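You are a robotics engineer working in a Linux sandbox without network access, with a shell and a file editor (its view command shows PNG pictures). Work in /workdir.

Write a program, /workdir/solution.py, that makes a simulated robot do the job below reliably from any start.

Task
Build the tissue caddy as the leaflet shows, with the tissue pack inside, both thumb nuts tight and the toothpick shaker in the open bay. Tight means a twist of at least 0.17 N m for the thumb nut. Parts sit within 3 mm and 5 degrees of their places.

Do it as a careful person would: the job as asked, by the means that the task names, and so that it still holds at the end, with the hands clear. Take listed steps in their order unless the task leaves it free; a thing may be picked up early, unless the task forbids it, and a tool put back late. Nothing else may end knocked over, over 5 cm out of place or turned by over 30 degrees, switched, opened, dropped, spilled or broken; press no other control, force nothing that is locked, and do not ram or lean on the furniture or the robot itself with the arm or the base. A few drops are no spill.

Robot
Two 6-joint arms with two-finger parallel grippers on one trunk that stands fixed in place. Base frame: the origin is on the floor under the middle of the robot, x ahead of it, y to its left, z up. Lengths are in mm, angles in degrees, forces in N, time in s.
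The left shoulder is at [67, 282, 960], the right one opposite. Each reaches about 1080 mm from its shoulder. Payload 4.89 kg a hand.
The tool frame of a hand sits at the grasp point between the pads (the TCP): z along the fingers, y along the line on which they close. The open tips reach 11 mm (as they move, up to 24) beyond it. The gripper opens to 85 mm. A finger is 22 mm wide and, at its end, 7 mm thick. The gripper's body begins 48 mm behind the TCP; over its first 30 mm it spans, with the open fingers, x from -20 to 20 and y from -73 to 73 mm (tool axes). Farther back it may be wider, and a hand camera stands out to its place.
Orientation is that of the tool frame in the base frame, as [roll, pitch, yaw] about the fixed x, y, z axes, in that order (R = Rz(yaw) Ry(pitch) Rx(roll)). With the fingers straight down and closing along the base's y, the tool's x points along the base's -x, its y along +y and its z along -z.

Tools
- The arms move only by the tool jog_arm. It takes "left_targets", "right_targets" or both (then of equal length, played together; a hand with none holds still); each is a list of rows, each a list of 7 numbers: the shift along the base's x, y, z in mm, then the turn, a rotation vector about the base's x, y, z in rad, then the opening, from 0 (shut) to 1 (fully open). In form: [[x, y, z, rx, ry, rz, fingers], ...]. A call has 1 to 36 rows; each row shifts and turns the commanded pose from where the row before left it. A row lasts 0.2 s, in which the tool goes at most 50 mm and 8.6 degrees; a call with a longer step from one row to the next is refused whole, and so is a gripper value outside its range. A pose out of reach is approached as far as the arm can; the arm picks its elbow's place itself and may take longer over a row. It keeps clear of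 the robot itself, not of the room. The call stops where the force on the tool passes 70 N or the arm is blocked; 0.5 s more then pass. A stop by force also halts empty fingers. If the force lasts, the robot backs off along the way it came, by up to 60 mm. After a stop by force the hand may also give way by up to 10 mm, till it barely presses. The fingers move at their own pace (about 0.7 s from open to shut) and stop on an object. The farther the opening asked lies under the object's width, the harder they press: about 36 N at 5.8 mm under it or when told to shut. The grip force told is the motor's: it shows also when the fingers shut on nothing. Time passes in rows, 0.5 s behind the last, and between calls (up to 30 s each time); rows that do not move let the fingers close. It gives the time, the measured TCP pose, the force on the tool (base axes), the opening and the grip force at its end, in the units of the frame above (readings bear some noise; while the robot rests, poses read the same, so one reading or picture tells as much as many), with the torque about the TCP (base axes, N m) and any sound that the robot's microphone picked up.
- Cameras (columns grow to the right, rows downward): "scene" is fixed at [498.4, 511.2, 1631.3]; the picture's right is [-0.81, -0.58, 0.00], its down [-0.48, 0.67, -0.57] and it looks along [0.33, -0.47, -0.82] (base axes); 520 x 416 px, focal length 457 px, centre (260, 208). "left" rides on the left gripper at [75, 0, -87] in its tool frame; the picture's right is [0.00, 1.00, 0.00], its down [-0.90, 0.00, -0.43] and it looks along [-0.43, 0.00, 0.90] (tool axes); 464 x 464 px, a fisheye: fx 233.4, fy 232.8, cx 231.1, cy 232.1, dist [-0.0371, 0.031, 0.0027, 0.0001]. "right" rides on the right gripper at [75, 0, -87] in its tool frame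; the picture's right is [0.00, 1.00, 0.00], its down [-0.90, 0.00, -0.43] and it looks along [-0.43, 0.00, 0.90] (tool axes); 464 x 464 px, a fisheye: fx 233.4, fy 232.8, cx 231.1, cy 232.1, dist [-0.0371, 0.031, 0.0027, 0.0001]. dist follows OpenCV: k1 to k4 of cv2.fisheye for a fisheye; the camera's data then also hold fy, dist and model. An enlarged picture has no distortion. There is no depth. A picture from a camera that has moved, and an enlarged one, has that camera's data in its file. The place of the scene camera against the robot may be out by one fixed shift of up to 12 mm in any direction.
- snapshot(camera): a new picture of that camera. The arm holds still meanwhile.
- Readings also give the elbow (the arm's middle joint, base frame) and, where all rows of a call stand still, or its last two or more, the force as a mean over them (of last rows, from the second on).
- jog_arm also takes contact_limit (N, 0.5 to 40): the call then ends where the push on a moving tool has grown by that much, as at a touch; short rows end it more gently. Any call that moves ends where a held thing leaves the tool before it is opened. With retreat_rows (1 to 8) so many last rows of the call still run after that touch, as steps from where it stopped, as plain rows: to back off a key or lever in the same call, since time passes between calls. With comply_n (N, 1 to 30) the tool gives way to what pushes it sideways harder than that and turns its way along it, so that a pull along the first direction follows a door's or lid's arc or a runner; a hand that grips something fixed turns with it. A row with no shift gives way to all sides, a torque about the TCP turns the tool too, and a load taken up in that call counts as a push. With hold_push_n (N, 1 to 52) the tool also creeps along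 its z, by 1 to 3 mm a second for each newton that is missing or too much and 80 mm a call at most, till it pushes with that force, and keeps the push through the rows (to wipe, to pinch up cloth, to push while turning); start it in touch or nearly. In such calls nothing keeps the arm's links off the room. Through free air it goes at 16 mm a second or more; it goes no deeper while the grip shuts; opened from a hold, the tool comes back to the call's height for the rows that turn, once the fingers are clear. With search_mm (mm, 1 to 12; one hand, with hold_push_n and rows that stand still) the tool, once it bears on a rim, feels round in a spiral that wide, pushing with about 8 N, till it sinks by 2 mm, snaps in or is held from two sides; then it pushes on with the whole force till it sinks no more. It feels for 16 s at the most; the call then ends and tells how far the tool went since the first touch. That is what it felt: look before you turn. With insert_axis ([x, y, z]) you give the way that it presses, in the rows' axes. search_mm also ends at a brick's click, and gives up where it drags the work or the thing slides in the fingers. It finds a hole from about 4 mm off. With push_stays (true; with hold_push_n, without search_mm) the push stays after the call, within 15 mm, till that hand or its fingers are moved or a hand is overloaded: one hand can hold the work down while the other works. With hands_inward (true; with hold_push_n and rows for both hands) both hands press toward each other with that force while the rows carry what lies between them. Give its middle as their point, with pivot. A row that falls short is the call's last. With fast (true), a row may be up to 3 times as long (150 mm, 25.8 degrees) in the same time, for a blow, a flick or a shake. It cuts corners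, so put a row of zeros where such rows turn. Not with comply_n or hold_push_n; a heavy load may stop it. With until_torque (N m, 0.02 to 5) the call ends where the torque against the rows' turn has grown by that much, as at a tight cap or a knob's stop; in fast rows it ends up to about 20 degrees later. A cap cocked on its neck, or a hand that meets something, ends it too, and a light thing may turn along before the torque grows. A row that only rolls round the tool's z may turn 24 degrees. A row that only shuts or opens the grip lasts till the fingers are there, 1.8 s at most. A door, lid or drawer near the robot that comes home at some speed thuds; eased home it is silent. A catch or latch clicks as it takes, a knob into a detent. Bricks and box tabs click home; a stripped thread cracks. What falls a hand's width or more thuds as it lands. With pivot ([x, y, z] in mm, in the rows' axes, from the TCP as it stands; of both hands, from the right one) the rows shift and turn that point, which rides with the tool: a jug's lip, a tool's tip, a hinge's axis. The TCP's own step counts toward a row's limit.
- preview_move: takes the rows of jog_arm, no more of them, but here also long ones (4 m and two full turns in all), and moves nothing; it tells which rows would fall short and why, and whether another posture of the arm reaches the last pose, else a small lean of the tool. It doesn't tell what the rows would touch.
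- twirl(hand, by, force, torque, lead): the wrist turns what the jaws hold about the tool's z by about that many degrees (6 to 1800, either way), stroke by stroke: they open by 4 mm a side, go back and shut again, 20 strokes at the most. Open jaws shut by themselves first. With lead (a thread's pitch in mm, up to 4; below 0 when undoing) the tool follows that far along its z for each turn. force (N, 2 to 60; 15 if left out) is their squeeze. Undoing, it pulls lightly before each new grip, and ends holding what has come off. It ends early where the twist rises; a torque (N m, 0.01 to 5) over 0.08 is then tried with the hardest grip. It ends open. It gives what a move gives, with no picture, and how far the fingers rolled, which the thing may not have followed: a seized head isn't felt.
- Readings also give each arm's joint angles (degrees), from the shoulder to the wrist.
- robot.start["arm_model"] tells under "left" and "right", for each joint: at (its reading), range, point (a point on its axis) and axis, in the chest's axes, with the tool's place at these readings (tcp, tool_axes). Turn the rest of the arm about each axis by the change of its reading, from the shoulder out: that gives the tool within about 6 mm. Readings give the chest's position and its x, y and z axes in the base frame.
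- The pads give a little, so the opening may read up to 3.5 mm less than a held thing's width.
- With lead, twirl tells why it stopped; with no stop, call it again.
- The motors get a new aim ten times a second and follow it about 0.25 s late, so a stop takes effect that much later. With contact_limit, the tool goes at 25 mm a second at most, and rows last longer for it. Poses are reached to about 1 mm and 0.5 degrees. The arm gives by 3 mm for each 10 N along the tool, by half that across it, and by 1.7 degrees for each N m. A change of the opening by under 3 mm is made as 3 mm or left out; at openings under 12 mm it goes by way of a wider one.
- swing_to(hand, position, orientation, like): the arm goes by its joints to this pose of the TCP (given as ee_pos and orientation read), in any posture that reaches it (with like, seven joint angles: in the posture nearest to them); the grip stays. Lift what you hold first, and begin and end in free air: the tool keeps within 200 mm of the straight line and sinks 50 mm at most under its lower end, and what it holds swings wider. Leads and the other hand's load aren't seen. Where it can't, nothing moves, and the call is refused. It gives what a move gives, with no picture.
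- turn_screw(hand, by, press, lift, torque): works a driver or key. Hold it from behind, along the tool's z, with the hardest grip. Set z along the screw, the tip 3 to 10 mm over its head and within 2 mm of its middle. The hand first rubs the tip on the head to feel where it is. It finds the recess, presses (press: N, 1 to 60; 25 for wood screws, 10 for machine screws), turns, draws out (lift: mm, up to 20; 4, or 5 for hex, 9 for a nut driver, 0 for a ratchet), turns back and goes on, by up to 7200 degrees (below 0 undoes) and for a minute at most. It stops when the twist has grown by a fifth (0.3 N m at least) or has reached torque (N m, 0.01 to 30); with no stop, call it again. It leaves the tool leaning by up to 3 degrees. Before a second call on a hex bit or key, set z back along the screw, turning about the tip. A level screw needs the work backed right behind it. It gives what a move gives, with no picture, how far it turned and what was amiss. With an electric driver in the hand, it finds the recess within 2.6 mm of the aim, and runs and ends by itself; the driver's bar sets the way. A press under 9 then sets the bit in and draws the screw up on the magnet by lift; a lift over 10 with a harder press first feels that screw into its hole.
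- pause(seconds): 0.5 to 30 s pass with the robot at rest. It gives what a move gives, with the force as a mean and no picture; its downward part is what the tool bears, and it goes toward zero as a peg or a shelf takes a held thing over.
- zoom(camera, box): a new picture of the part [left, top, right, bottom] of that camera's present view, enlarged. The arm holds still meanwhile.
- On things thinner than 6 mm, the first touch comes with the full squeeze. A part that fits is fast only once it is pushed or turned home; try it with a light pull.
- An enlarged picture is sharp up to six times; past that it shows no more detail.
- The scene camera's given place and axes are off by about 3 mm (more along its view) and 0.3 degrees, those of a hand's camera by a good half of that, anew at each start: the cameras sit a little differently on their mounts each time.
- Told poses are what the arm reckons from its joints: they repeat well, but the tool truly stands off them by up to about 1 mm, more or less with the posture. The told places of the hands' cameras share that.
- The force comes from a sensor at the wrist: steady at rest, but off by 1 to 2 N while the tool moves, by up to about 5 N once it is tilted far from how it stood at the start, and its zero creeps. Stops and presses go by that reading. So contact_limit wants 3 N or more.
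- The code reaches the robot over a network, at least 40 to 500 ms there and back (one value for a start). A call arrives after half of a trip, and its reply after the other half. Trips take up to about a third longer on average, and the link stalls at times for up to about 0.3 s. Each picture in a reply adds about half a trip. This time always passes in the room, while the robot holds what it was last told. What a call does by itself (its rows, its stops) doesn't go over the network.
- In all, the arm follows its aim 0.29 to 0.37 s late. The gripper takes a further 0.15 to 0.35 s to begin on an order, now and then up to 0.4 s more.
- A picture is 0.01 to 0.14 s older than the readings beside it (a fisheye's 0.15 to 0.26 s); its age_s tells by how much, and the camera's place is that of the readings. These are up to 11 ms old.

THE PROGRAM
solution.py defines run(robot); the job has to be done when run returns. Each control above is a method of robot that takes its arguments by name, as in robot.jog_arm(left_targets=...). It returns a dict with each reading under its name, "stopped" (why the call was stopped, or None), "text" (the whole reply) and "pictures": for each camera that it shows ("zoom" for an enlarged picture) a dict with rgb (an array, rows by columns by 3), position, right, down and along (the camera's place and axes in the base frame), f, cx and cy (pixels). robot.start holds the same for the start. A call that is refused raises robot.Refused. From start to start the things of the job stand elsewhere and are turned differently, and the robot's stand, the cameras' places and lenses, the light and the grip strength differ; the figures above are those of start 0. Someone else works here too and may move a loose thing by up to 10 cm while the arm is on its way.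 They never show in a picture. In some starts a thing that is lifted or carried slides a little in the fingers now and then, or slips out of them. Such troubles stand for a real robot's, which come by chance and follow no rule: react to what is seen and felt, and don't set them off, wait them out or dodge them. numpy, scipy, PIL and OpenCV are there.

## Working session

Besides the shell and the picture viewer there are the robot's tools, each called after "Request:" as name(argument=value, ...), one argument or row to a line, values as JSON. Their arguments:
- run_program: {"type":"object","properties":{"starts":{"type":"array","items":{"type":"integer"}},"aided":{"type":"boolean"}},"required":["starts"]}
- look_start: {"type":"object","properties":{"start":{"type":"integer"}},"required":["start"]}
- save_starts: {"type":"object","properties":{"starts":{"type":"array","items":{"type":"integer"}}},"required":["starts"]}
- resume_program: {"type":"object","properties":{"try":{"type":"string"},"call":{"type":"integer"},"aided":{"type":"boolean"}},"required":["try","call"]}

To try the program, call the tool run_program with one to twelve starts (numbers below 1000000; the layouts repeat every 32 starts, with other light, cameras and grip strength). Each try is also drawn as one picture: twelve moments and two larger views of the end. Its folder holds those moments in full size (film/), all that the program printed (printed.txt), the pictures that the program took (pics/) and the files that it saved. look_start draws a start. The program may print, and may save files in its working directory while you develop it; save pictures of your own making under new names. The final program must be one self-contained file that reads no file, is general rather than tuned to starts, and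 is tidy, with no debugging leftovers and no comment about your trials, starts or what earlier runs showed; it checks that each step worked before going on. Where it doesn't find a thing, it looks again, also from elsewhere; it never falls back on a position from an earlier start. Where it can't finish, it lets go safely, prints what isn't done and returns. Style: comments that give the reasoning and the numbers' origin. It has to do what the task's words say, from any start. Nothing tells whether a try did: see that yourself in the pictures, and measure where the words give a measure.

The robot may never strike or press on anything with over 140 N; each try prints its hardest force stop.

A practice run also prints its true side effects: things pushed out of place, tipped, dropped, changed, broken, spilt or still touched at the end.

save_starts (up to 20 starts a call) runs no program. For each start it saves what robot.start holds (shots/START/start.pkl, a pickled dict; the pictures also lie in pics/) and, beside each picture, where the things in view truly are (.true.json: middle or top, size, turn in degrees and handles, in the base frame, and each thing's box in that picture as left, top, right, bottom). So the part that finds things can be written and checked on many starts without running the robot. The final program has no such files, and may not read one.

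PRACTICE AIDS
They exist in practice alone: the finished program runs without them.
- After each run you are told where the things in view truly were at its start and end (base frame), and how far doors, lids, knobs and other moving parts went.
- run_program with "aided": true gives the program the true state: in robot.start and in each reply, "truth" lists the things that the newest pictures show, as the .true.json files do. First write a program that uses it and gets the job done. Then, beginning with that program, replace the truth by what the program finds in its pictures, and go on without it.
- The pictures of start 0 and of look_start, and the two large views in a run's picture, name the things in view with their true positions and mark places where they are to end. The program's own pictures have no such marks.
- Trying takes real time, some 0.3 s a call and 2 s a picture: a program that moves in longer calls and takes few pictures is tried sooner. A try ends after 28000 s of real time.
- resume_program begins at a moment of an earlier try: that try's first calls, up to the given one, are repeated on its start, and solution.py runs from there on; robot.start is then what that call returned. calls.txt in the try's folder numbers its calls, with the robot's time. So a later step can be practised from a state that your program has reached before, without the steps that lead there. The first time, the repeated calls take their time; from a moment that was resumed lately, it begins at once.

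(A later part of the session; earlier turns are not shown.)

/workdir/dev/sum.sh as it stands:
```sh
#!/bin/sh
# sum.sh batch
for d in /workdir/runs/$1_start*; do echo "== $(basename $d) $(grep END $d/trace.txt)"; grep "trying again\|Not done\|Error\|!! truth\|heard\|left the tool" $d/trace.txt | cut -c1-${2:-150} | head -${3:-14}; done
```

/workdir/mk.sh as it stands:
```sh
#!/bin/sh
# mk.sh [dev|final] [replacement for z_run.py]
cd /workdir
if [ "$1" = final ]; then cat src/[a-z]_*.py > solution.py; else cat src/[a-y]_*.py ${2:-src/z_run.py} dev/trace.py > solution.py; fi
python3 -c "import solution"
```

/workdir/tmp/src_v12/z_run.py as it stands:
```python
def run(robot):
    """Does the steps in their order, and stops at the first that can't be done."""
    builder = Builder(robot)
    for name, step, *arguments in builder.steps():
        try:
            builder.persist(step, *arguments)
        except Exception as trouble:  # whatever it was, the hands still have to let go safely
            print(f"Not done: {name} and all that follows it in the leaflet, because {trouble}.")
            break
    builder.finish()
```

Request:
run_program(
  starts=[322,323,324,325,326,327,328,329,330,331,332,333],
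  aided=true,
)

```text
start 322: the program ran to its end; ended at 1354 s after 455 calls; force stops 0; side effects: none; picture: runs/053_start322/film.png
truly, at the start (base frame, mm): caddy frame middle [840.0, -125.0, 787.0], turned 2.0 degrees; cross panel middle [866.0, 124.0, 779.0], turned 5.0 degrees; cross panel middle [857.0, 219.0, 779.0], turned 5.0 degrees; cross panel middle [851.0, 283.0, 779.0], turned 5.0 degrees; long panel middle [848.0, 315.0, 779.0], turned 5.0 degrees; long panel middle [860.0, 187.0, 779.0], turned 5.0 degrees; short panel middle [863.0, 156.0, 779.0], turned 5.0 degrees; short panel middle [854.0, 251.0, 779.0], turned 5.0 degrees; tissue pack middle [717.0, -331.0, 765.0], turned 147.0 degrees; slotted lid middle [850.0, -369.0, 756.0], turned -90.0 degrees; toothpick shaker middle [669.0, 266.0, 783.0], turned 66.0 degrees; thumb nut middle [685.0, -93.0, 747.0], turned 150.0 degrees; thumb nut middle [679.0, -149.0, 747.0], turned -26.0 degrees; panel stand middle [857.0, 219.0, 753.0], turned -85.0 degrees; lid rest middle [850.0, -369.0, 746.0], turned -90.0 degrees
truly, at the end (base frame, mm): caddy frame middle [742.0, 13.0, 787.0], turned -6.0 degrees; cross panel middle [787.0, 8.0, 787.0], turned -96.0 degrees; cross panel middle [638.0, 25.0, 787.0], turned -96.0 degrees; cross panel middle [846.0, 1.0, 787.0], turned -96.0 degrees; long panel middle [708.0, -23.0, 787.0], turned -6.0 degrees; long panel middle [717.0, 56.0, 787.0], turned -6.0 degrees; short panel middle [812.0, -35.0, 787.0], turned -6.0 degrees; short panel middle [821.0, 45.0, 787.0], turned -6.0 degrees; tissue pack middle [712.0, 16.0, 781.0], turned 174.0 degrees; slotted lid middle [712.0, 16.0, 822.0], turned -6.0 degrees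; toothpick shaker middle [817.0, 4.0, 799.0], turned 51.0 degrees; thumb nut middle [633.0, -15.0, 833.0], turned -100.0 degrees; thumb nut middle [791.0, 48.0, 833.0], turned -68.0 degrees; lid rest middle [850.0, -369.0, 746.0], turned -90.0 degrees

start 323: the program ran to its end; ended at 1185 s after 387 calls; force stops 0; side effects: none; picture: runs/053_start323/film.png
truly, at the start (base frame, mm): caddy frame middle [861.0, -48.0, 787.0], turned -90.0 degrees; cross panel middle [889.0, 132.0, 779.0], turned -16.0 degrees; cross panel middle [914.0, 225.0, 779.0], turned -16.0 degrees; cross panel middle [932.0, 286.0, 779.0], turned -16.0 degrees; long panel middle [940.0, 317.0, 779.0], turned -16.0 degrees; long panel middle [906.0, 194.0, 779.0], turned -16.0 degrees; short panel middle [897.0, 163.0, 779.0], turned -16.0 degrees; short panel middle [923.0, 256.0, 779.0], turned -16.0 degrees; tissue pack middle [734.0, -257.0, 765.0], turned -127.0 degrees; slotted lid middle [895.0, -273.0, 756.0], turned -88.0 degrees; toothpick shaker middle [698.0, 126.0, 783.0], turned 93.0 degrees; thumb nut middle [742.0, -52.0, 747.0], turned 128.0 degrees; thumb nut middle [750.0, -156.0, 747.0], turned 8.0 degrees; lid rest middle [895.0, -273.0, 746.0], turned -88.0 degrees; panel stand middle [914.0, 225.0, 753.0], turned -106.0 degrees
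truly, at the end (base frame, mm): caddy frame middle [756.0, 53.0, 787.0], turned -44.0 degrees; cross panel middle [789.0, 22.0, 787.0], turned 46.0 degrees; cross panel middle [680.0, 125.0, 787.0], turned 46.0 degrees; cross panel middle [832.0, -19.0, 787.0], turned 46.0 degrees; long panel middle [706.0, 45.0, 787.0], turned -44.0 degrees; long panel middle [762.0, 102.0, 787.0], turned -44.0 degrees; short panel middle [782.0, -27.0, 787.0], turned -44.0 degrees; short panel middle [838.0, 29.0, 787.0], turned -44.0 degrees; tissue pack middle [735.0, 75.0, 781.0], turned 136.0 degrees; slotted lid middle [734.0, 74.0, 822.0], turned -44.0 degrees; toothpick shaker middle [810.0, 0.0, 799.0], turned 57.0 degrees; thumb nut middle [816.0, 51.0, 833.0], turned -139.0 degrees; thumb nut middle [652.0, 97.0, 833.0], turned 141.0 degrees

start 324: the program ran to its end; ended at 1176 s after 403 calls; force stops 0; side effects: none; picture: runs/053_start324/film.png
truly, at the start (base frame, mm): caddy frame middle [910.0, -130.0, 787.0], turned -125.0 degrees; cross panel middle [852.0, 71.0, 779.0], turned -4.0 degrees; cross panel middle [859.0, 167.0, 779.0], turned -4.0 degrees; cross panel middle [864.0, 231.0, 779.0], turned -4.0 degrees; long panel middle [866.0, 263.0, 779.0], turned -4.0 degrees; long panel middle [856.0, 135.0, 779.0], turned -4.0 degrees; short panel middle [854.0, 103.0, 779.0], turned -4.0 degrees; short panel middle [861.0, 199.0, 779.0], turned -4.0 degrees; tissue pack middle [758.0, -360.0, 765.0], turned -21.0 degrees; slotted lid middle [960.0, -388.0, 756.0], turned -61.0 degrees; toothpick shaker middle [706.0, -65.0, 783.0], turned 128.0 degrees; thumb nut middle [704.0, -194.0, 747.0], turned -124.0 degrees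; thumb nut middle [1000.0, 29.0, 747.0], turned -177.0 degrees; panel stand middle [859.0, 167.0, 753.0], turned -94.0 degrees
truly, at the end (base frame, mm): caddy frame middle [723.0, -23.0, 787.0], turned -84.0 degrees; cross panel middle [728.0, -69.0, 787.0], turned 6.0 degrees; cross panel middle [712.0, 81.0, 787.0], turned 6.0 degrees; cross panel middle [733.0, -128.0, 787.0], turned 6.0 degrees; long panel middle [760.0, 10.0, 787.0], turned -84.0 degrees; long panel middle [680.0, 1.0, 787.0], turned -84.0 degrees; short panel middle [691.0, -103.0, 787.0], turned -84.0 degrees; short panel middle [770.0, -94.0, 787.0], turned -84.0 degrees; tissue pack middle [720.0, 6.0, 781.0], turned 96.0 degrees; slotted lid middle [719.0, 6.0, 822.0], turned 96.0 degrees; toothpick shaker middle [731.0, -98.0, 799.0], turned 81.0 degrees; thumb nut middle [672.0, 77.0, 833.0], turned 39.0 degrees; thumb nut middle [767.0, -64.0, 833.0], turned -85.0 degrees

start 325: the program ran to its end; ended at 1044 s after 357 calls; force stops 0; side effects: none; picture: runs/053_start325/film.png
truly, at the start (base frame, mm): caddy frame middle [811.0, -102.0, 787.0], turned -175.0 degrees; cross panel middle [802.0, 86.0, 779.0], turned 9.0 degrees; cross panel middle [787.0, 181.0, 779.0], turned 9.0 degrees; cross panel middle [777.0, 244.0, 779.0], turned 9.0 degrees; long panel middle [772.0, 276.0, 779.0], turned 9.0 degrees; long panel middle [792.0, 149.0, 779.0], turned 9.0 degrees; short panel middle [797.0, 118.0, 779.0], turned 9.0 degrees; short panel middle [782.0, 212.0, 779.0], turned 9.0 degrees; tissue pack middle [733.0, -321.0, 765.0], turned -42.0 degrees; slotted lid middle [892.0, -280.0, 756.0], turned -89.0 degrees; toothpick shaker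 middle [953.0, 264.0, 783.0], turned 91.0 degrees; thumb nut middle [794.0, 17.0, 747.0], turned 115.0 degrees; thumb nut middle [650.0, -208.0, 747.0], turned -87.0 degrees; panel stand middle [787.0, 181.0, 753.0], turned -81.0 degrees; lid rest middle [892.0, -280.0, 746.0], turned -89.0 degrees
truly, at the end (base frame, mm): caddy frame middle [701.0, -45.0, 787.0], turned 113.0 degrees; cross panel middle [685.0, -4.0, 787.0], turned 23.0 degrees; cross panel middle [742.0, -142.0, 787.0], turned 23.0 degrees; cross panel middle [661.0, 51.0, 787.0], turned 23.0 degrees; long panel middle [750.0, -58.0, 787.0], turned -67.0 degrees; long panel middle [676.0, -88.0, 787.0], turned -67.0 degrees; short panel middle [709.0, 38.0, 787.0], turned -67.0 degrees; short panel middle [636.0, 8.0, 787.0], turned -67.0 degrees; tissue pack middle [712.0, -72.0, 781.0], turned -68.0 degrees; slotted lid middle [713.0, -73.0, 822.0], turned -67.0 degrees; toothpick shaker middle [672.0, 23.0, 799.0], turned 42.0 degrees; thumb nut middle [647.0, -19.0, 833.0], turned -164.0 degrees; thumb nut middle [778.0, -127.0, 833.0], turned 29.0 degrees; panel stand middle [787.0, 180.0, 753.0], turned -81.0 degrees

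start 326: the program ran to its end; ended at 1320 s after 435 calls; force stops 0; side effects: none; picture: runs/053_start326/film.png
truly, at the start (base frame, mm): caddy frame middle [880.0, -64.0, 787.0], turned -91.0 degrees; cross panel middle [907.0, 143.0, 779.0], turned -2.0 degrees; cross panel middle [911.0, 239.0, 779.0], turned -2.0 degrees; cross panel middle [913.0, 303.0, 779.0], turned -2.0 degrees; long panel middle [914.0, 335.0, 779.0], turned -2.0 degrees; long panel middle [910.0, 207.0, 779.0], turned -2.0 degrees; short panel middle [909.0, 175.0, 779.0], turned -2.0 degrees; short panel middle [912.0, 271.0, 779.0], turned -2.0 degrees; tissue pack middle [736.0, -49.0, 765.0], turned 58.0 degrees; slotted lid middle [881.0, -355.0, 756.0], turned -120.0 degrees; toothpick shaker middle [653.0, -205.0, 783.0], turned 18.0 degrees; thumb nut middle [671.0, 125.0, 747.0], turned -155.0 degrees; thumb nut middle [983.0, -195.0, 747.0], turned 70.0 degrees; black tray middle [215.0, 830.0, 755.0], turned 0.0 degrees
truly, at the end (base frame, mm): caddy frame middle [765.0, -6.0, 787.0], turned -96.0 degrees; cross panel middle [761.0, -51.0, 787.0], turned -6.0 degrees; cross panel middle [777.0, 98.0, 787.0], turned -6.0 degrees; cross panel middle [754.0, -111.0, 787.0], turned -6.0 degrees; long panel middle [728.0, 28.0, 787.0], turned -96.0 degrees; short panel middle [717.0, -78.0, 787.0], turned -96.0 degrees; short panel middle [797.0, -85.0, 787.0], turned -96.0 degrees; tissue pack middle [768.0, 24.0, 781.0], turned -97.0 degrees; slotted lid middle [767.0, 24.0, 822.0], turned -96.0 degrees; toothpick shaker middle [758.0, -80.0, 799.0], turned 106.0 degrees; thumb nut middle [736.0, 102.0, 833.0], turned -33.0 degrees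; thumb nut middle [800.0, -55.0, 833.0], turned 109.0 degrees; lid rest middle [881.0, -355.0, 746.0], turned -120.0 degrees

start 327: the program ran to its end; ended at 1063 s after 365 calls; force stops 0; side effects: none; picture: runs/053_start327/film.png
truly, at the start (base frame, mm): caddy frame middle [895.0, -79.0, 787.0], turned 104.0 degrees; cross panel middle [768.0, 145.0, 779.0], turned 0.0 degrees; cross panel middle [767.0, 241.0, 779.0], turned 0.0 degrees; cross panel middle [767.0, 305.0, 779.0], turned 0.0 degrees; long panel middle [767.0, 337.0, 779.0], turned 0.0 degrees; long panel middle [768.0, 209.0, 779.0], turned 0.0 degrees; short panel middle [768.0, 177.0, 779.0], turned 0.0 degrees; short panel middle [767.0, 273.0, 779.0], turned 0.0 degrees; tissue pack middle [762.0, -304.0, 765.0], turned 74.0 degrees; slotted lid middle [913.0, -355.0, 756.0], turned -107.0 degrees; toothpick shaker middle [723.0, -81.0, 783.0], turned 10.0 degrees; thumb nut middle [872.0, 132.0, 747.0], turned 151.0 degrees; thumb nut middle [667.0, -47.0, 747.0], turned -78.0 degrees; panel stand middle [767.0, 241.0, 753.0], turned -90.0 degrees; lid rest middle [913.0, -355.0, 746.0], turned -107.0 degrees
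truly, at the end (base frame, mm): caddy frame middle [764.0, -22.0, 787.0], turned 87.0 degrees; cross panel middle [767.0, 23.0, 787.0], turned -3.0 degrees; cross panel middle [760.0, -126.0, 787.0], turned -3.0 degrees; cross panel middle [770.0, 83.0, 787.0], turned -3.0 degrees; long panel middle [723.0, -50.0, 787.0], turned -93.0 degrees; long panel middle [803.0, -54.0, 787.0], turned -93.0 degrees; short panel middle [808.0, 51.0, 787.0], turned -93.0 degrees; short panel middle [728.0, 54.0, 787.0], turned -93.0 degrees; tissue pack middle [762.0, -52.0, 781.0], turned 87.0 degrees; slotted lid middle [763.0, -52.0, 822.0], turned -93.0 degrees; toothpick shaker middle [769.0, 53.0, 799.0], turned 120.0 degrees; thumb nut middle [727.0, 25.0, 833.0], turned -112.0 degrees; thumb nut middle [799.0, -129.0, 833.0], turned 9.0 degrees; panel stand middle [767.0, 241.0, 753.0], turned -90.0 degrees

start 328: the program ran to its end; ended at 1203 s after 417 calls; force stops 0; side effects: none; picture: runs/053_start328/film.png
truly, at the start (base frame, mm): caddy frame middle [978.0, -121.0, 787.0], turned -98.0 degrees; cross panel middle [736.0, 73.0, 779.0], turned -10.0 degrees; cross panel middle [751.0, 168.0, 779.0], turned -10.0 degrees; cross panel middle [762.0, 231.0, 779.0], turned -10.0 degrees; long panel middle [767.0, 263.0, 779.0], turned -10.0 degrees; long panel middle [746.0, 136.0, 779.0], turned -10.0 degrees; short panel middle [741.0, 105.0, 779.0], turned -10.0 degrees; short panel middle [757.0, 199.0, 779.0], turned -10.0 degrees; tissue pack middle [816.0, -324.0, 765.0], turned -71.0 degrees; slotted lid middle [951.0, -363.0, 756.0], turned -102.0 degrees; toothpick shaker middle [791.0, -64.0, 783.0], turned 62.0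 degrees; thumb nut middle [856.0, 100.0, 747.0], turned -171.0 degrees; thumb nut middle [755.0, -426.0, 747.0], turned -66.0 degrees; panel stand middle [751.0, 168.0, 753.0], turned -100.0 degrees
truly, at the end (base frame, mm): caddy frame middle [716.0, -81.0, 787.0], turned -91.0 degrees; cross panel middle [715.0, -126.0, 787.0], turned -1.0 degrees; cross panel middle [718.0, 24.0, 787.0], turned -1.0 degrees; cross panel middle [713.0, -186.0, 787.0], turned -1.0 degrees; long panel middle [677.0, -51.0, 787.0], turned -91.0 degrees; long panel middle [756.0, -53.0, 787.0], turned -91.0 degrees; short panel middle [674.0, -156.0, 787.0], turned -91.0 degrees; short panel middle [754.0, -157.0, 787.0], turned -91.0 degrees; tissue pack middle [716.0, -52.0, 781.0], turned 89.0 degrees; slotted lid middle [716.0, -51.0, 822.0], turned -91.0 degrees; toothpick shaker middle [714.0, -155.0, 799.0], turned 143.0 degrees; thumb nut middle [755.0, -127.0, 833.0], turned -99.0 degrees; thumb nut middle [678.0, 25.0, 833.0], turned 98.0 degrees; panel stand middle [751.0, 167.0, 753.0], turned -99.0 degrees

start 329: the program ran to its end; ended at 1080 s after 345 calls; force stops 0; side effects: none; picture: runs/053_start329/film.png
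truly, at the start (base frame, mm): caddy frame middle [874.0, -11.0, 787.0], turned 107.0 degrees; cross panel middle [908.0, 174.0, 779.0], turned 30.0 degrees; cross panel middle [860.0, 257.0, 779.0], turned 30.0 degrees; cross panel middle [828.0, 312.0, 779.0], turned 30.0 degrees; long panel middle [812.0, 340.0, 779.0], turned 30.0 degrees; long panel middle [876.0, 229.0, 779.0], turned 30.0 degrees; short panel middle [892.0, 202.0, 779.0], turned 30.0 degrees; short panel middle [844.0, 285.0, 779.0], turned 30.0 degrees; tissue pack middle [780.0, -272.0, 765.0], turned -38.0 degrees; slotted lid middle [929.0, -296.0, 756.0], turned -85.0 degrees; toothpick shaker middle [649.0, 101.0, 783.0], turned -107.0 degrees; thumb nut middle [619.0, 32.0, 747.0], turned 92.0 degrees; thumb nut middle [720.0, 84.0, 747.0], turned -68.0 degrees; lid rest middle [929.0, -296.0, 746.0], turned -85.0 degrees; panel stand middle [860.0, 257.0, 753.0], turned -60.0 degrees
truly, at the end (base frame, mm): caddy frame middle [776.0, -33.0, 787.0], turned 60.0 degrees; cross panel middle [830.0, 57.0, 787.0], turned -30.0 degrees; cross panel middle [799.0, 5.0, 787.0], turned -30.0 degrees; cross panel middle [724.0, -124.0, 787.0], turned -30.0 degrees; long panel middle [795.0, -79.0, 787.0], turned 60.0 degrees; long panel middle [727.0, -38.0, 787.0], turned 60.0 degrees; short panel middle [848.0, 11.0, 787.0], turned 60.0 degrees; short panel middle [779.0, 51.0, 787.0], turned 60.0 degrees; tissue pack middle [761.0, -59.0, 781.0], turned 60.0 degrees; slotted lid middle [761.0, -59.0, 822.0], turned 60.0 degrees; toothpick shaker middle [815.0, 32.0, 799.0], turned -75.0 degrees; thumb nut middle [764.0, 26.0, 833.0], turned 161.0 degrees; thumb nut middle [757.0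, -144.0, 833.0], turned 59.0 degrees; panel stand middle [861.0, 256.0, 753.0], turned -60.0 degrees

start 330: the program ran to its end; ended at 1116 s after 369 calls; force stops 0; side effects: none; picture: runs/053_start330/film.png
truly, at the start (base frame, mm): caddy frame middle [915.0, -84.0, 787.0], turned 93.0 degrees; cross panel middle [889.0, 128.0, 779.0], turned -13.0 degrees; cross panel middle [911.0, 221.0, 779.0], turned -13.0 degrees; cross panel middle [925.0, 284.0, 779.0], turned -13.0 degrees; long panel middle [932.0, 315.0, 779.0], turned -13.0 degrees; long panel middle [904.0, 190.0, 779.0], turned -13.0 degrees; short panel middle [896.0, 159.0, 779.0], turned -13.0 degrees; short panel middle [918.0, 253.0, 779.0], turned -13.0 degrees; tissue pack middle [660.0, -306.0, 765.0], turned -74.0 degrees; slotted lid middle [920.0, -365.0, 756.0], turned -83.0 degrees; toothpick shaker middle [764.0, -126.0, 783.0], turned -97.0 degrees; thumb nut middle [664.0, 222.0, 747.0], turned 1.0 degrees; thumb nut middle [641.0, -156.0, 747.0], turned -104.0 degrees; black tray middle [215.0, 830.0, 755.0], turned 0.0 degrees
truly, at the end (base frame, mm): caddy frame middle [765.0, 56.0, 787.0], turned 118.0 degrees; cross panel middle [745.0, 96.0, 787.0], turned 28.0 degrees; cross panel middle [813.0, -38.0, 787.0], turned 28.0 degrees; cross panel middle [715.0, 149.0, 787.0], turned 28.0 degrees; long panel middle [814.0, 48.0, 787.0], turned -62.0 degrees; long panel middle [744.0, 10.0, 787.0], turned -62.0 degrees; short panel middle [766.0, 140.0, 787.0], turned -62.0 degrees; short panel middle [694.0, 104.0, 787.0], turned -62.0 degrees; tissue pack middle [779.0, 30.0, 781.0], turned -63.0 degrees; slotted lid middle [779.0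, 30.0, 822.0], turned -62.0 degrees; toothpick shaker middle [731.0, 123.0, 799.0], turned -10.0 degrees; thumb nut middle [849.0, -19.0, 833.0], turned 73.0 degrees; thumb nut middle [708.0, 77.0, 833.0], turned -8.0 degrees

start 331: the program ran to its end; ended at 1047 s after 369 calls; force stops 0; side effects: none; picture: runs/053_start331/film.png
truly, at the start (base frame, mm): caddy frame middle [860.0, -37.0, 787.0], turned -104.0 degrees; cross panel middle [824.0, 185.0, 779.0], turned 4.0 degrees; cross panel middle [817.0, 280.0, 779.0], turned 4.0 degrees; cross panel middle [812.0, 344.0, 779.0], turned 4.0 degrees; long panel middle [810.0, 376.0, 779.0], turned 4.0 degrees; long panel middle [819.0, 248.0, 779.0], turned 4.0 degrees; short panel middle [822.0, 216.0, 779.0], turned 4.0 degrees; short panel middle [815.0, 312.0, 779.0], turned 4.0 degrees; tissue pack middle [690.0, -245.0, 765.0], turned -137.0 degrees; slotted lid middle [847.0, -313.0, 756.0], turned -105.0 degrees; toothpick shaker middle [967.0, 142.0, 783.0], turned 45.0 degrees; thumb nut middle [671.0, 30.0, 747.0], turned -31.0 degrees; thumb nut middle [1006.0, -211.0, 747.0], turned 177.0 degrees; panel stand middle [817.0, 280.0, 753.0], turned -86.0 degrees
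truly, at the end (base frame, mm): caddy frame middle [774.0, -17.0, 787.0], turned -112.0 degrees; cross panel middle [758.0, -59.0, 787.0], turned -22.0 degrees; cross panel middle [814.0, 80.0, 787.0], turned -22.0 degrees; cross panel middle [735.0, -114.0, 787.0], turned -22.0 degrees; long panel middle [748.0, 26.0, 787.0], turned 68.0 degrees; long panel middle [822.0, -4.0, 787.0], turned 68.0 degrees; short panel middle [709.0, -71.0, 787.0], turned -112.0 degrees; short panel middle [783.0, -101.0, 787.0], turned -112.0 degrees; tissue pack middle [785.0, 12.0, 781.0], turned -112.0 degrees; slotted lid middle [785.0, 12.0, 822.0], turned -112.0 degrees; toothpick shaker middle [746.0, -86.0, 799.0], turned -178.0 degrees; thumb nut middle [776.0, 96.0, 833.0], turned 79.0 degrees; thumb nut middle [794.0, -73.0, 833.0], turned 180.0 degrees; panel stand middle [817.0, 280.0, 753.0], turned -86.0 degrees; lid rest middle [847.0, -313.0, 746.0], turned -105.0 degrees

start 332: the program ran to its end; ended at 1203 s after 432 calls; force stops 0; side effects: none; picture: runs/053_start332/film.png
truly, at the start (base frame, mm): caddy frame middle [820.0, -102.0, 787.0], turned -87.0 degrees; cross panel middle [781.0, 143.0, 779.0], turned -37.0 degrees; cross panel middle [838.0, 220.0, 779.0], turned -37.0 degrees; cross panel middle [876.0, 271.0, 779.0], turned -37.0 degrees; long panel middle [895.0, 297.0, 779.0], turned -37.0 degrees; long panel middle [819.0, 194.0, 779.0], turned -37.0 degrees; short panel middle [800.0, 168.0, 779.0], turned -37.0 degrees; short panel middle [857.0, 245.0, 779.0], turned -37.0 degrees; tissue pack middle [754.0, -409.0, 765.0], turned -160.0 degrees; slotted lid middle [895.0, -334.0, 756.0], turned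 -95.0 degrees; toothpick shaker middle [648.0, 79.0, 783.0], turned -32.0 degrees; thumb nut middle [714.0, -12.0, 747.0], turned 134.0 degrees; thumb nut middle [934.0, 1.0, 747.0], turned -52.0 degrees; black tray middle [215.0, 830.0, 755.0], turned 0.0 degrees
truly, at the end (base frame, mm): caddy frame middle [751.0, -52.0, 787.0], turned -118.0 degrees; cross panel middle [730.0, -92.0, 787.0], turned -28.0 degrees; cross panel middle [800.0, 40.0, 787.0], turned -28.0 degrees; cross panel middle [701.0, -145.0, 787.0], turned -28.0 degrees; long panel middle [730.0, -6.0, 787.0], turned 62.0 degrees; short panel middle [681.0, -99.0, 787.0], turned -118.0 degrees; short panel middle [752.0, -137.0, 787.0], turned -118.0 degrees; tissue pack middle [765.0, -26.0, 781.0], turned -118.0 degrees; slotted lid middle [764.0, -25.0, 822.0], turned -118.0 degrees; toothpick shaker middle [715.0, -119.0, 799.0], turned -146.0 degrees; thumb nut middle [765.0, 59.0, 833.0], turned -87.0 degrees; thumb nut middle [765.0, -111.0, 833.0], turned 72.0 degrees; panel stand middle [838.0, 220.0, 753.0], turned -127.0 degrees

start 333: the program ran to its end; ended at 976 s after 346 calls; force stops 0; side effects: none; picture: runs/053_start333/film.png
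truly, at the start (base frame, mm): caddy frame middle [794.0, -21.0, 787.0], turned 169.0 degrees; cross panel middle [869.0, 139.0, 779.0], turned 31.0 degrees; cross panel middle [820.0, 222.0, 779.0], turned 31.0 degrees; cross panel middle [787.0, 277.0, 779.0], turned 31.0 degrees; long panel middle [771.0, 304.0, 779.0], turned 31.0 degrees; long panel middle [836.0, 194.0, 779.0], turned 31.0 degrees; short panel middle [853.0, 167.0, 779.0], turned 31.0 degrees; short panel middle [804.0, 249.0, 779.0], turned 31.0 degrees; tissue pack middle [775.0, -208.0, 765.0], turned 88.0 degrees; slotted lid middle [948.0, -342.0, 756.0], turned -74.0 degrees; toothpick shaker middle [984.0, 41.0, 783.0], turned -151.0 degrees; thumb nut middle [924.0, -154.0, 747.0], turned 160.0 degrees; thumb nut middle [669.0, -287.0, 747.0], turned 169.0 degrees; panel stand middle [820.0, 222.0, 753.0], turned -59.0 degrees; lid rest middle [948.0, -342.0, 746.0], turned -74.0 degrees
truly, at the end (base frame, mm): caddy frame middle [744.0, -48.0, 787.0], turned -154.0 degrees; cross panel middle [649.0, -94.0, 787.0], turned -64.0 degrees; cross panel middle [703.0, -68.0, 787.0], turned -64.0 degrees; cross panel middle [838.0, -1.0, 787.0], turned -64.0 degrees; long panel middle [754.0, 1.0, 787.0], turned 26.0 degrees; long panel middle [789.0, -70.0, 787.0], turned 26.0 degrees; short panel middle [659.0, -44.0, 787.0], turned 26.0 degrees; short panel middle [694.0, -116.0, 787.0], turned 26.0 degrees; tissue pack middle [771.0, -34.0, 781.0], turned 26.0 degrees; slotted lid middle [770.0, -34.0, 822.0], turned 26.0 degrees; toothpick shaker middle [678.0, -80.0, 799.0], turned -75.0 degrees; thumb nut middle [821.0, 34.0, 833.0], turned -70.0 degrees; thumb nut middle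 [721.0, -103.0, 833.0], turned -71.0 degrees; panel stand middle [820.0, 222.0, 753.0], turned -59.0 degrees
```

```bash
cd /workdir && cp tmp/final_v11.py solution.py; dev/sum.sh 053 150 8
```

```text
== 053_start322 END [455 1354s] 122 pictures, cpu 51
trying again: the short panel doesn't go home
      !! truth short panel [700. 420. 943.] yaw 0.0 tilt 0 off [-0.56 -0.85 -9.53] -0
      !! truth short panel [811. -31. 882.] yaw -5.0 tilt 0 off [-0.88 -0.35 -9.73] 0
trying again: the short panel isn't seen in its place
    [344 910s] jog_arm >> heard: thud | stopped in row 8 (right hand): the held thing left the tool; the commanded pose is now the measured one
trying again: the right arm was stopped: stopped in row 8 (right hand): the held thing left the tool; the commanded pose is now the measured one
      !! truth thumb nut [ 611. -193.  747.] yaw -109.0 tilt 180 off [ -68.87  -43.61 -129.2 ] 0
      !! truth thumb nut [ 611. -195.  751.] yaw -146.0 tilt 84 off [ 0.7  -1.39 -0.5 ] 0
== 053_start323 END [387 1185s] 98 pictures, cpu 35
== 053_start324 END [403 1176s] 108 pictures, cpu 42
trying again: the tissue pack isn't seen in its place
== 053_start325 END [357 1044s] 91 pictures, cpu 29
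      !! truth cross panel [684.  -2. 887.] yaw 24.0 tilt 0 off [-0.32 -0.14 -5.36] 0
      !! truth short panel [708.  42. 871.] yaw -66.0 tilt 0 off [ -0.3    0.34 -21.36] 0
== 053_start326 END [435 1320s] 109 pictures, cpu 42
      !! truth short panel [789. -86. 887.] yaw -98.0 tilt 0 off [-0.63 -1.31 -4.85] -0
      !! truth cross panel [ 754. -111.  787.] yaw -6.0 tilt 0 off [ 7.26 -1.98  0.25] 2
      !! truth short panel [717. -78. 787.] yaw -96.0 tilt 0 off [ 5.92 -4.02  0.25] 2
== 053_start327 END [365 1063s] 98 pictures, cpu 36
== 053_start328 END [417 1203s] 113 pictures, cpu 42
      !! truth short panel [ 672. -159.  882.] yaw -90.0 tilt 0 off [  0.65   0.03 -10.  ] -0
    [277 614s] jog_arm >> heard: thud | stopped in row 13 (right hand): the held thing left the tool; the commanded pose is now the measured one
trying again: the right arm was stopped: stopped in row 13 (right hand): the held thing left the tool; the commanded pose is now the measured one
      !! truth lid [ 850. -180.  744.] yaw -100.0 tilt 0 off [  26.55  -48.92 -129.56] -7
    [341 889s] jog_arm >> stopped in row 1 (left hand): the held thing left the tool; the commanded pose is now the measured one
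trying again: the left arm was stopped: stopped in row 1 (left hand): the held thing left the tool; the commanded pose is now the measured one
      !! truth thumb nut [856. 103. 747.] yaw -171.0 tilt 0 off [ -0.92   3.67 -24.8 ] 0
      !! truth frame [716. -81. 787.] yaw -91.0 tilt 0 off [5.55 1.   0.  ] -1
== 053_start329 END [345 1080s] 93 pictures, cpu 35
== 053_start330 END [369 1116s] 91 pictures, cpu 33
== 053_start331 END [369 1047s] 98 pictures, cpu 37
      !! truth short panel [706. -69. 887.] yaw -112.0 tilt 0 off [-0.27 -0.42 -5.22] -0
      !! truth short panel [ 780. -100.  885.] yaw -112.0 tilt 0 off [-0.03 -0.37 -6.91] 0
== 053_start332 END [432 1203s] 118 pictures, cpu 62
      !! truth thumb nut [ 900. -191.  747.] yaw -53.0 tilt 0 off [ 52.23 -49.96  -0.5 ] 0
trying again: the thumb nut isn't where it was
== 053_start333 END [346 976s] 91 pictures, cpu 27
```

```bash
cd /workdir && ./mk.sh final && python3 dev/lint.py; awk 'length>119' solution.py | head; wc -l solution.py; cp solution.py tmp/final_v12.py; diff tmp/final_v11.py tmp/final_v12.py | head -200
```

```text
unused run 2019
no doc gripper_shape 8
no doc __init__ 12
no doc __init__ 11
no doc __init__ 14
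no doc __init__ 22
no doc misses 8
no doc choose 8
2028 solution.py
1257a1258
>     askew = thing.round and abs(closing[2]) > 0.1  # a round thing is held best across its axis
1270c1271
<             grasps.append(Grasp(pose, width, min(width + 16, 85), abs(lean)))
---
>             grasps.append(Grasp(pose, width, min(width + 16, 85), abs(lean) + 45 * askew))
1275c1276
<     """The directions that are level in a fallen thing's rest, and square to its sides."""
---
>     """The directions that are level in a fallen thing's rest and that the jaws may close along."""
1277c1278,1279
<         return [heading(yaw) for yaw in range(0, 360, 30)] if thing.up[2] == -1 else [unit(np.cross(thing.up, Z))]
---
>         across = X if thing.up[2] == -1 else unit(np.cross(thing.up, Z))
>         return [carry(turn(thing.up * yaw), across) for yaw in range(0, 360, 30)]
1284c1286
<         grasps = [grasp for closing in level_directions(thing)
---
>         grasps = [grasp for closing in level_directions(thing)[:6]
1310a1313,1314
>     if np.linalg.norm(side) < 0.95:  # a round thing that is held by its ends has no such sides
>         return thing.pose
1887d1890
<         self.travel(arm, hand_pose(hover[:3, 3], yaw), rest=2)
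1889d1891
<         picture = self.photograph(arm, carry(seat, STUD.corners), 20)
1891,1892c1893,1899
<         stud = best_fit(STUD, guesses, (5, 5, 0.1, 0.01, 0.01, 0.01), [picture], [(NUT, nut.pose)], (14, 6, 2))
<         if stud.share < 0.5 or stud.count < 12:
---
>         for back in (3, 8):  # right over the stud, the nut would hide the most of it from the camera
>             self.travel(arm, hand_pose(hover[:3, 3], yaw) @ shift(x=-back), rest=2)
>             pictures = [self.photograph(arm, carry(seat, STUD.corners), 20)]
>             stud = best_fit(STUD, guesses, (5, 5, 0.1, 0.01, 0.01, 0.01), pictures, [(NUT, nut.pose)], (14, 6, 2))
>             if stud.share >= 0.5 and stud.count >= 12:
>                 break
>         else:
```

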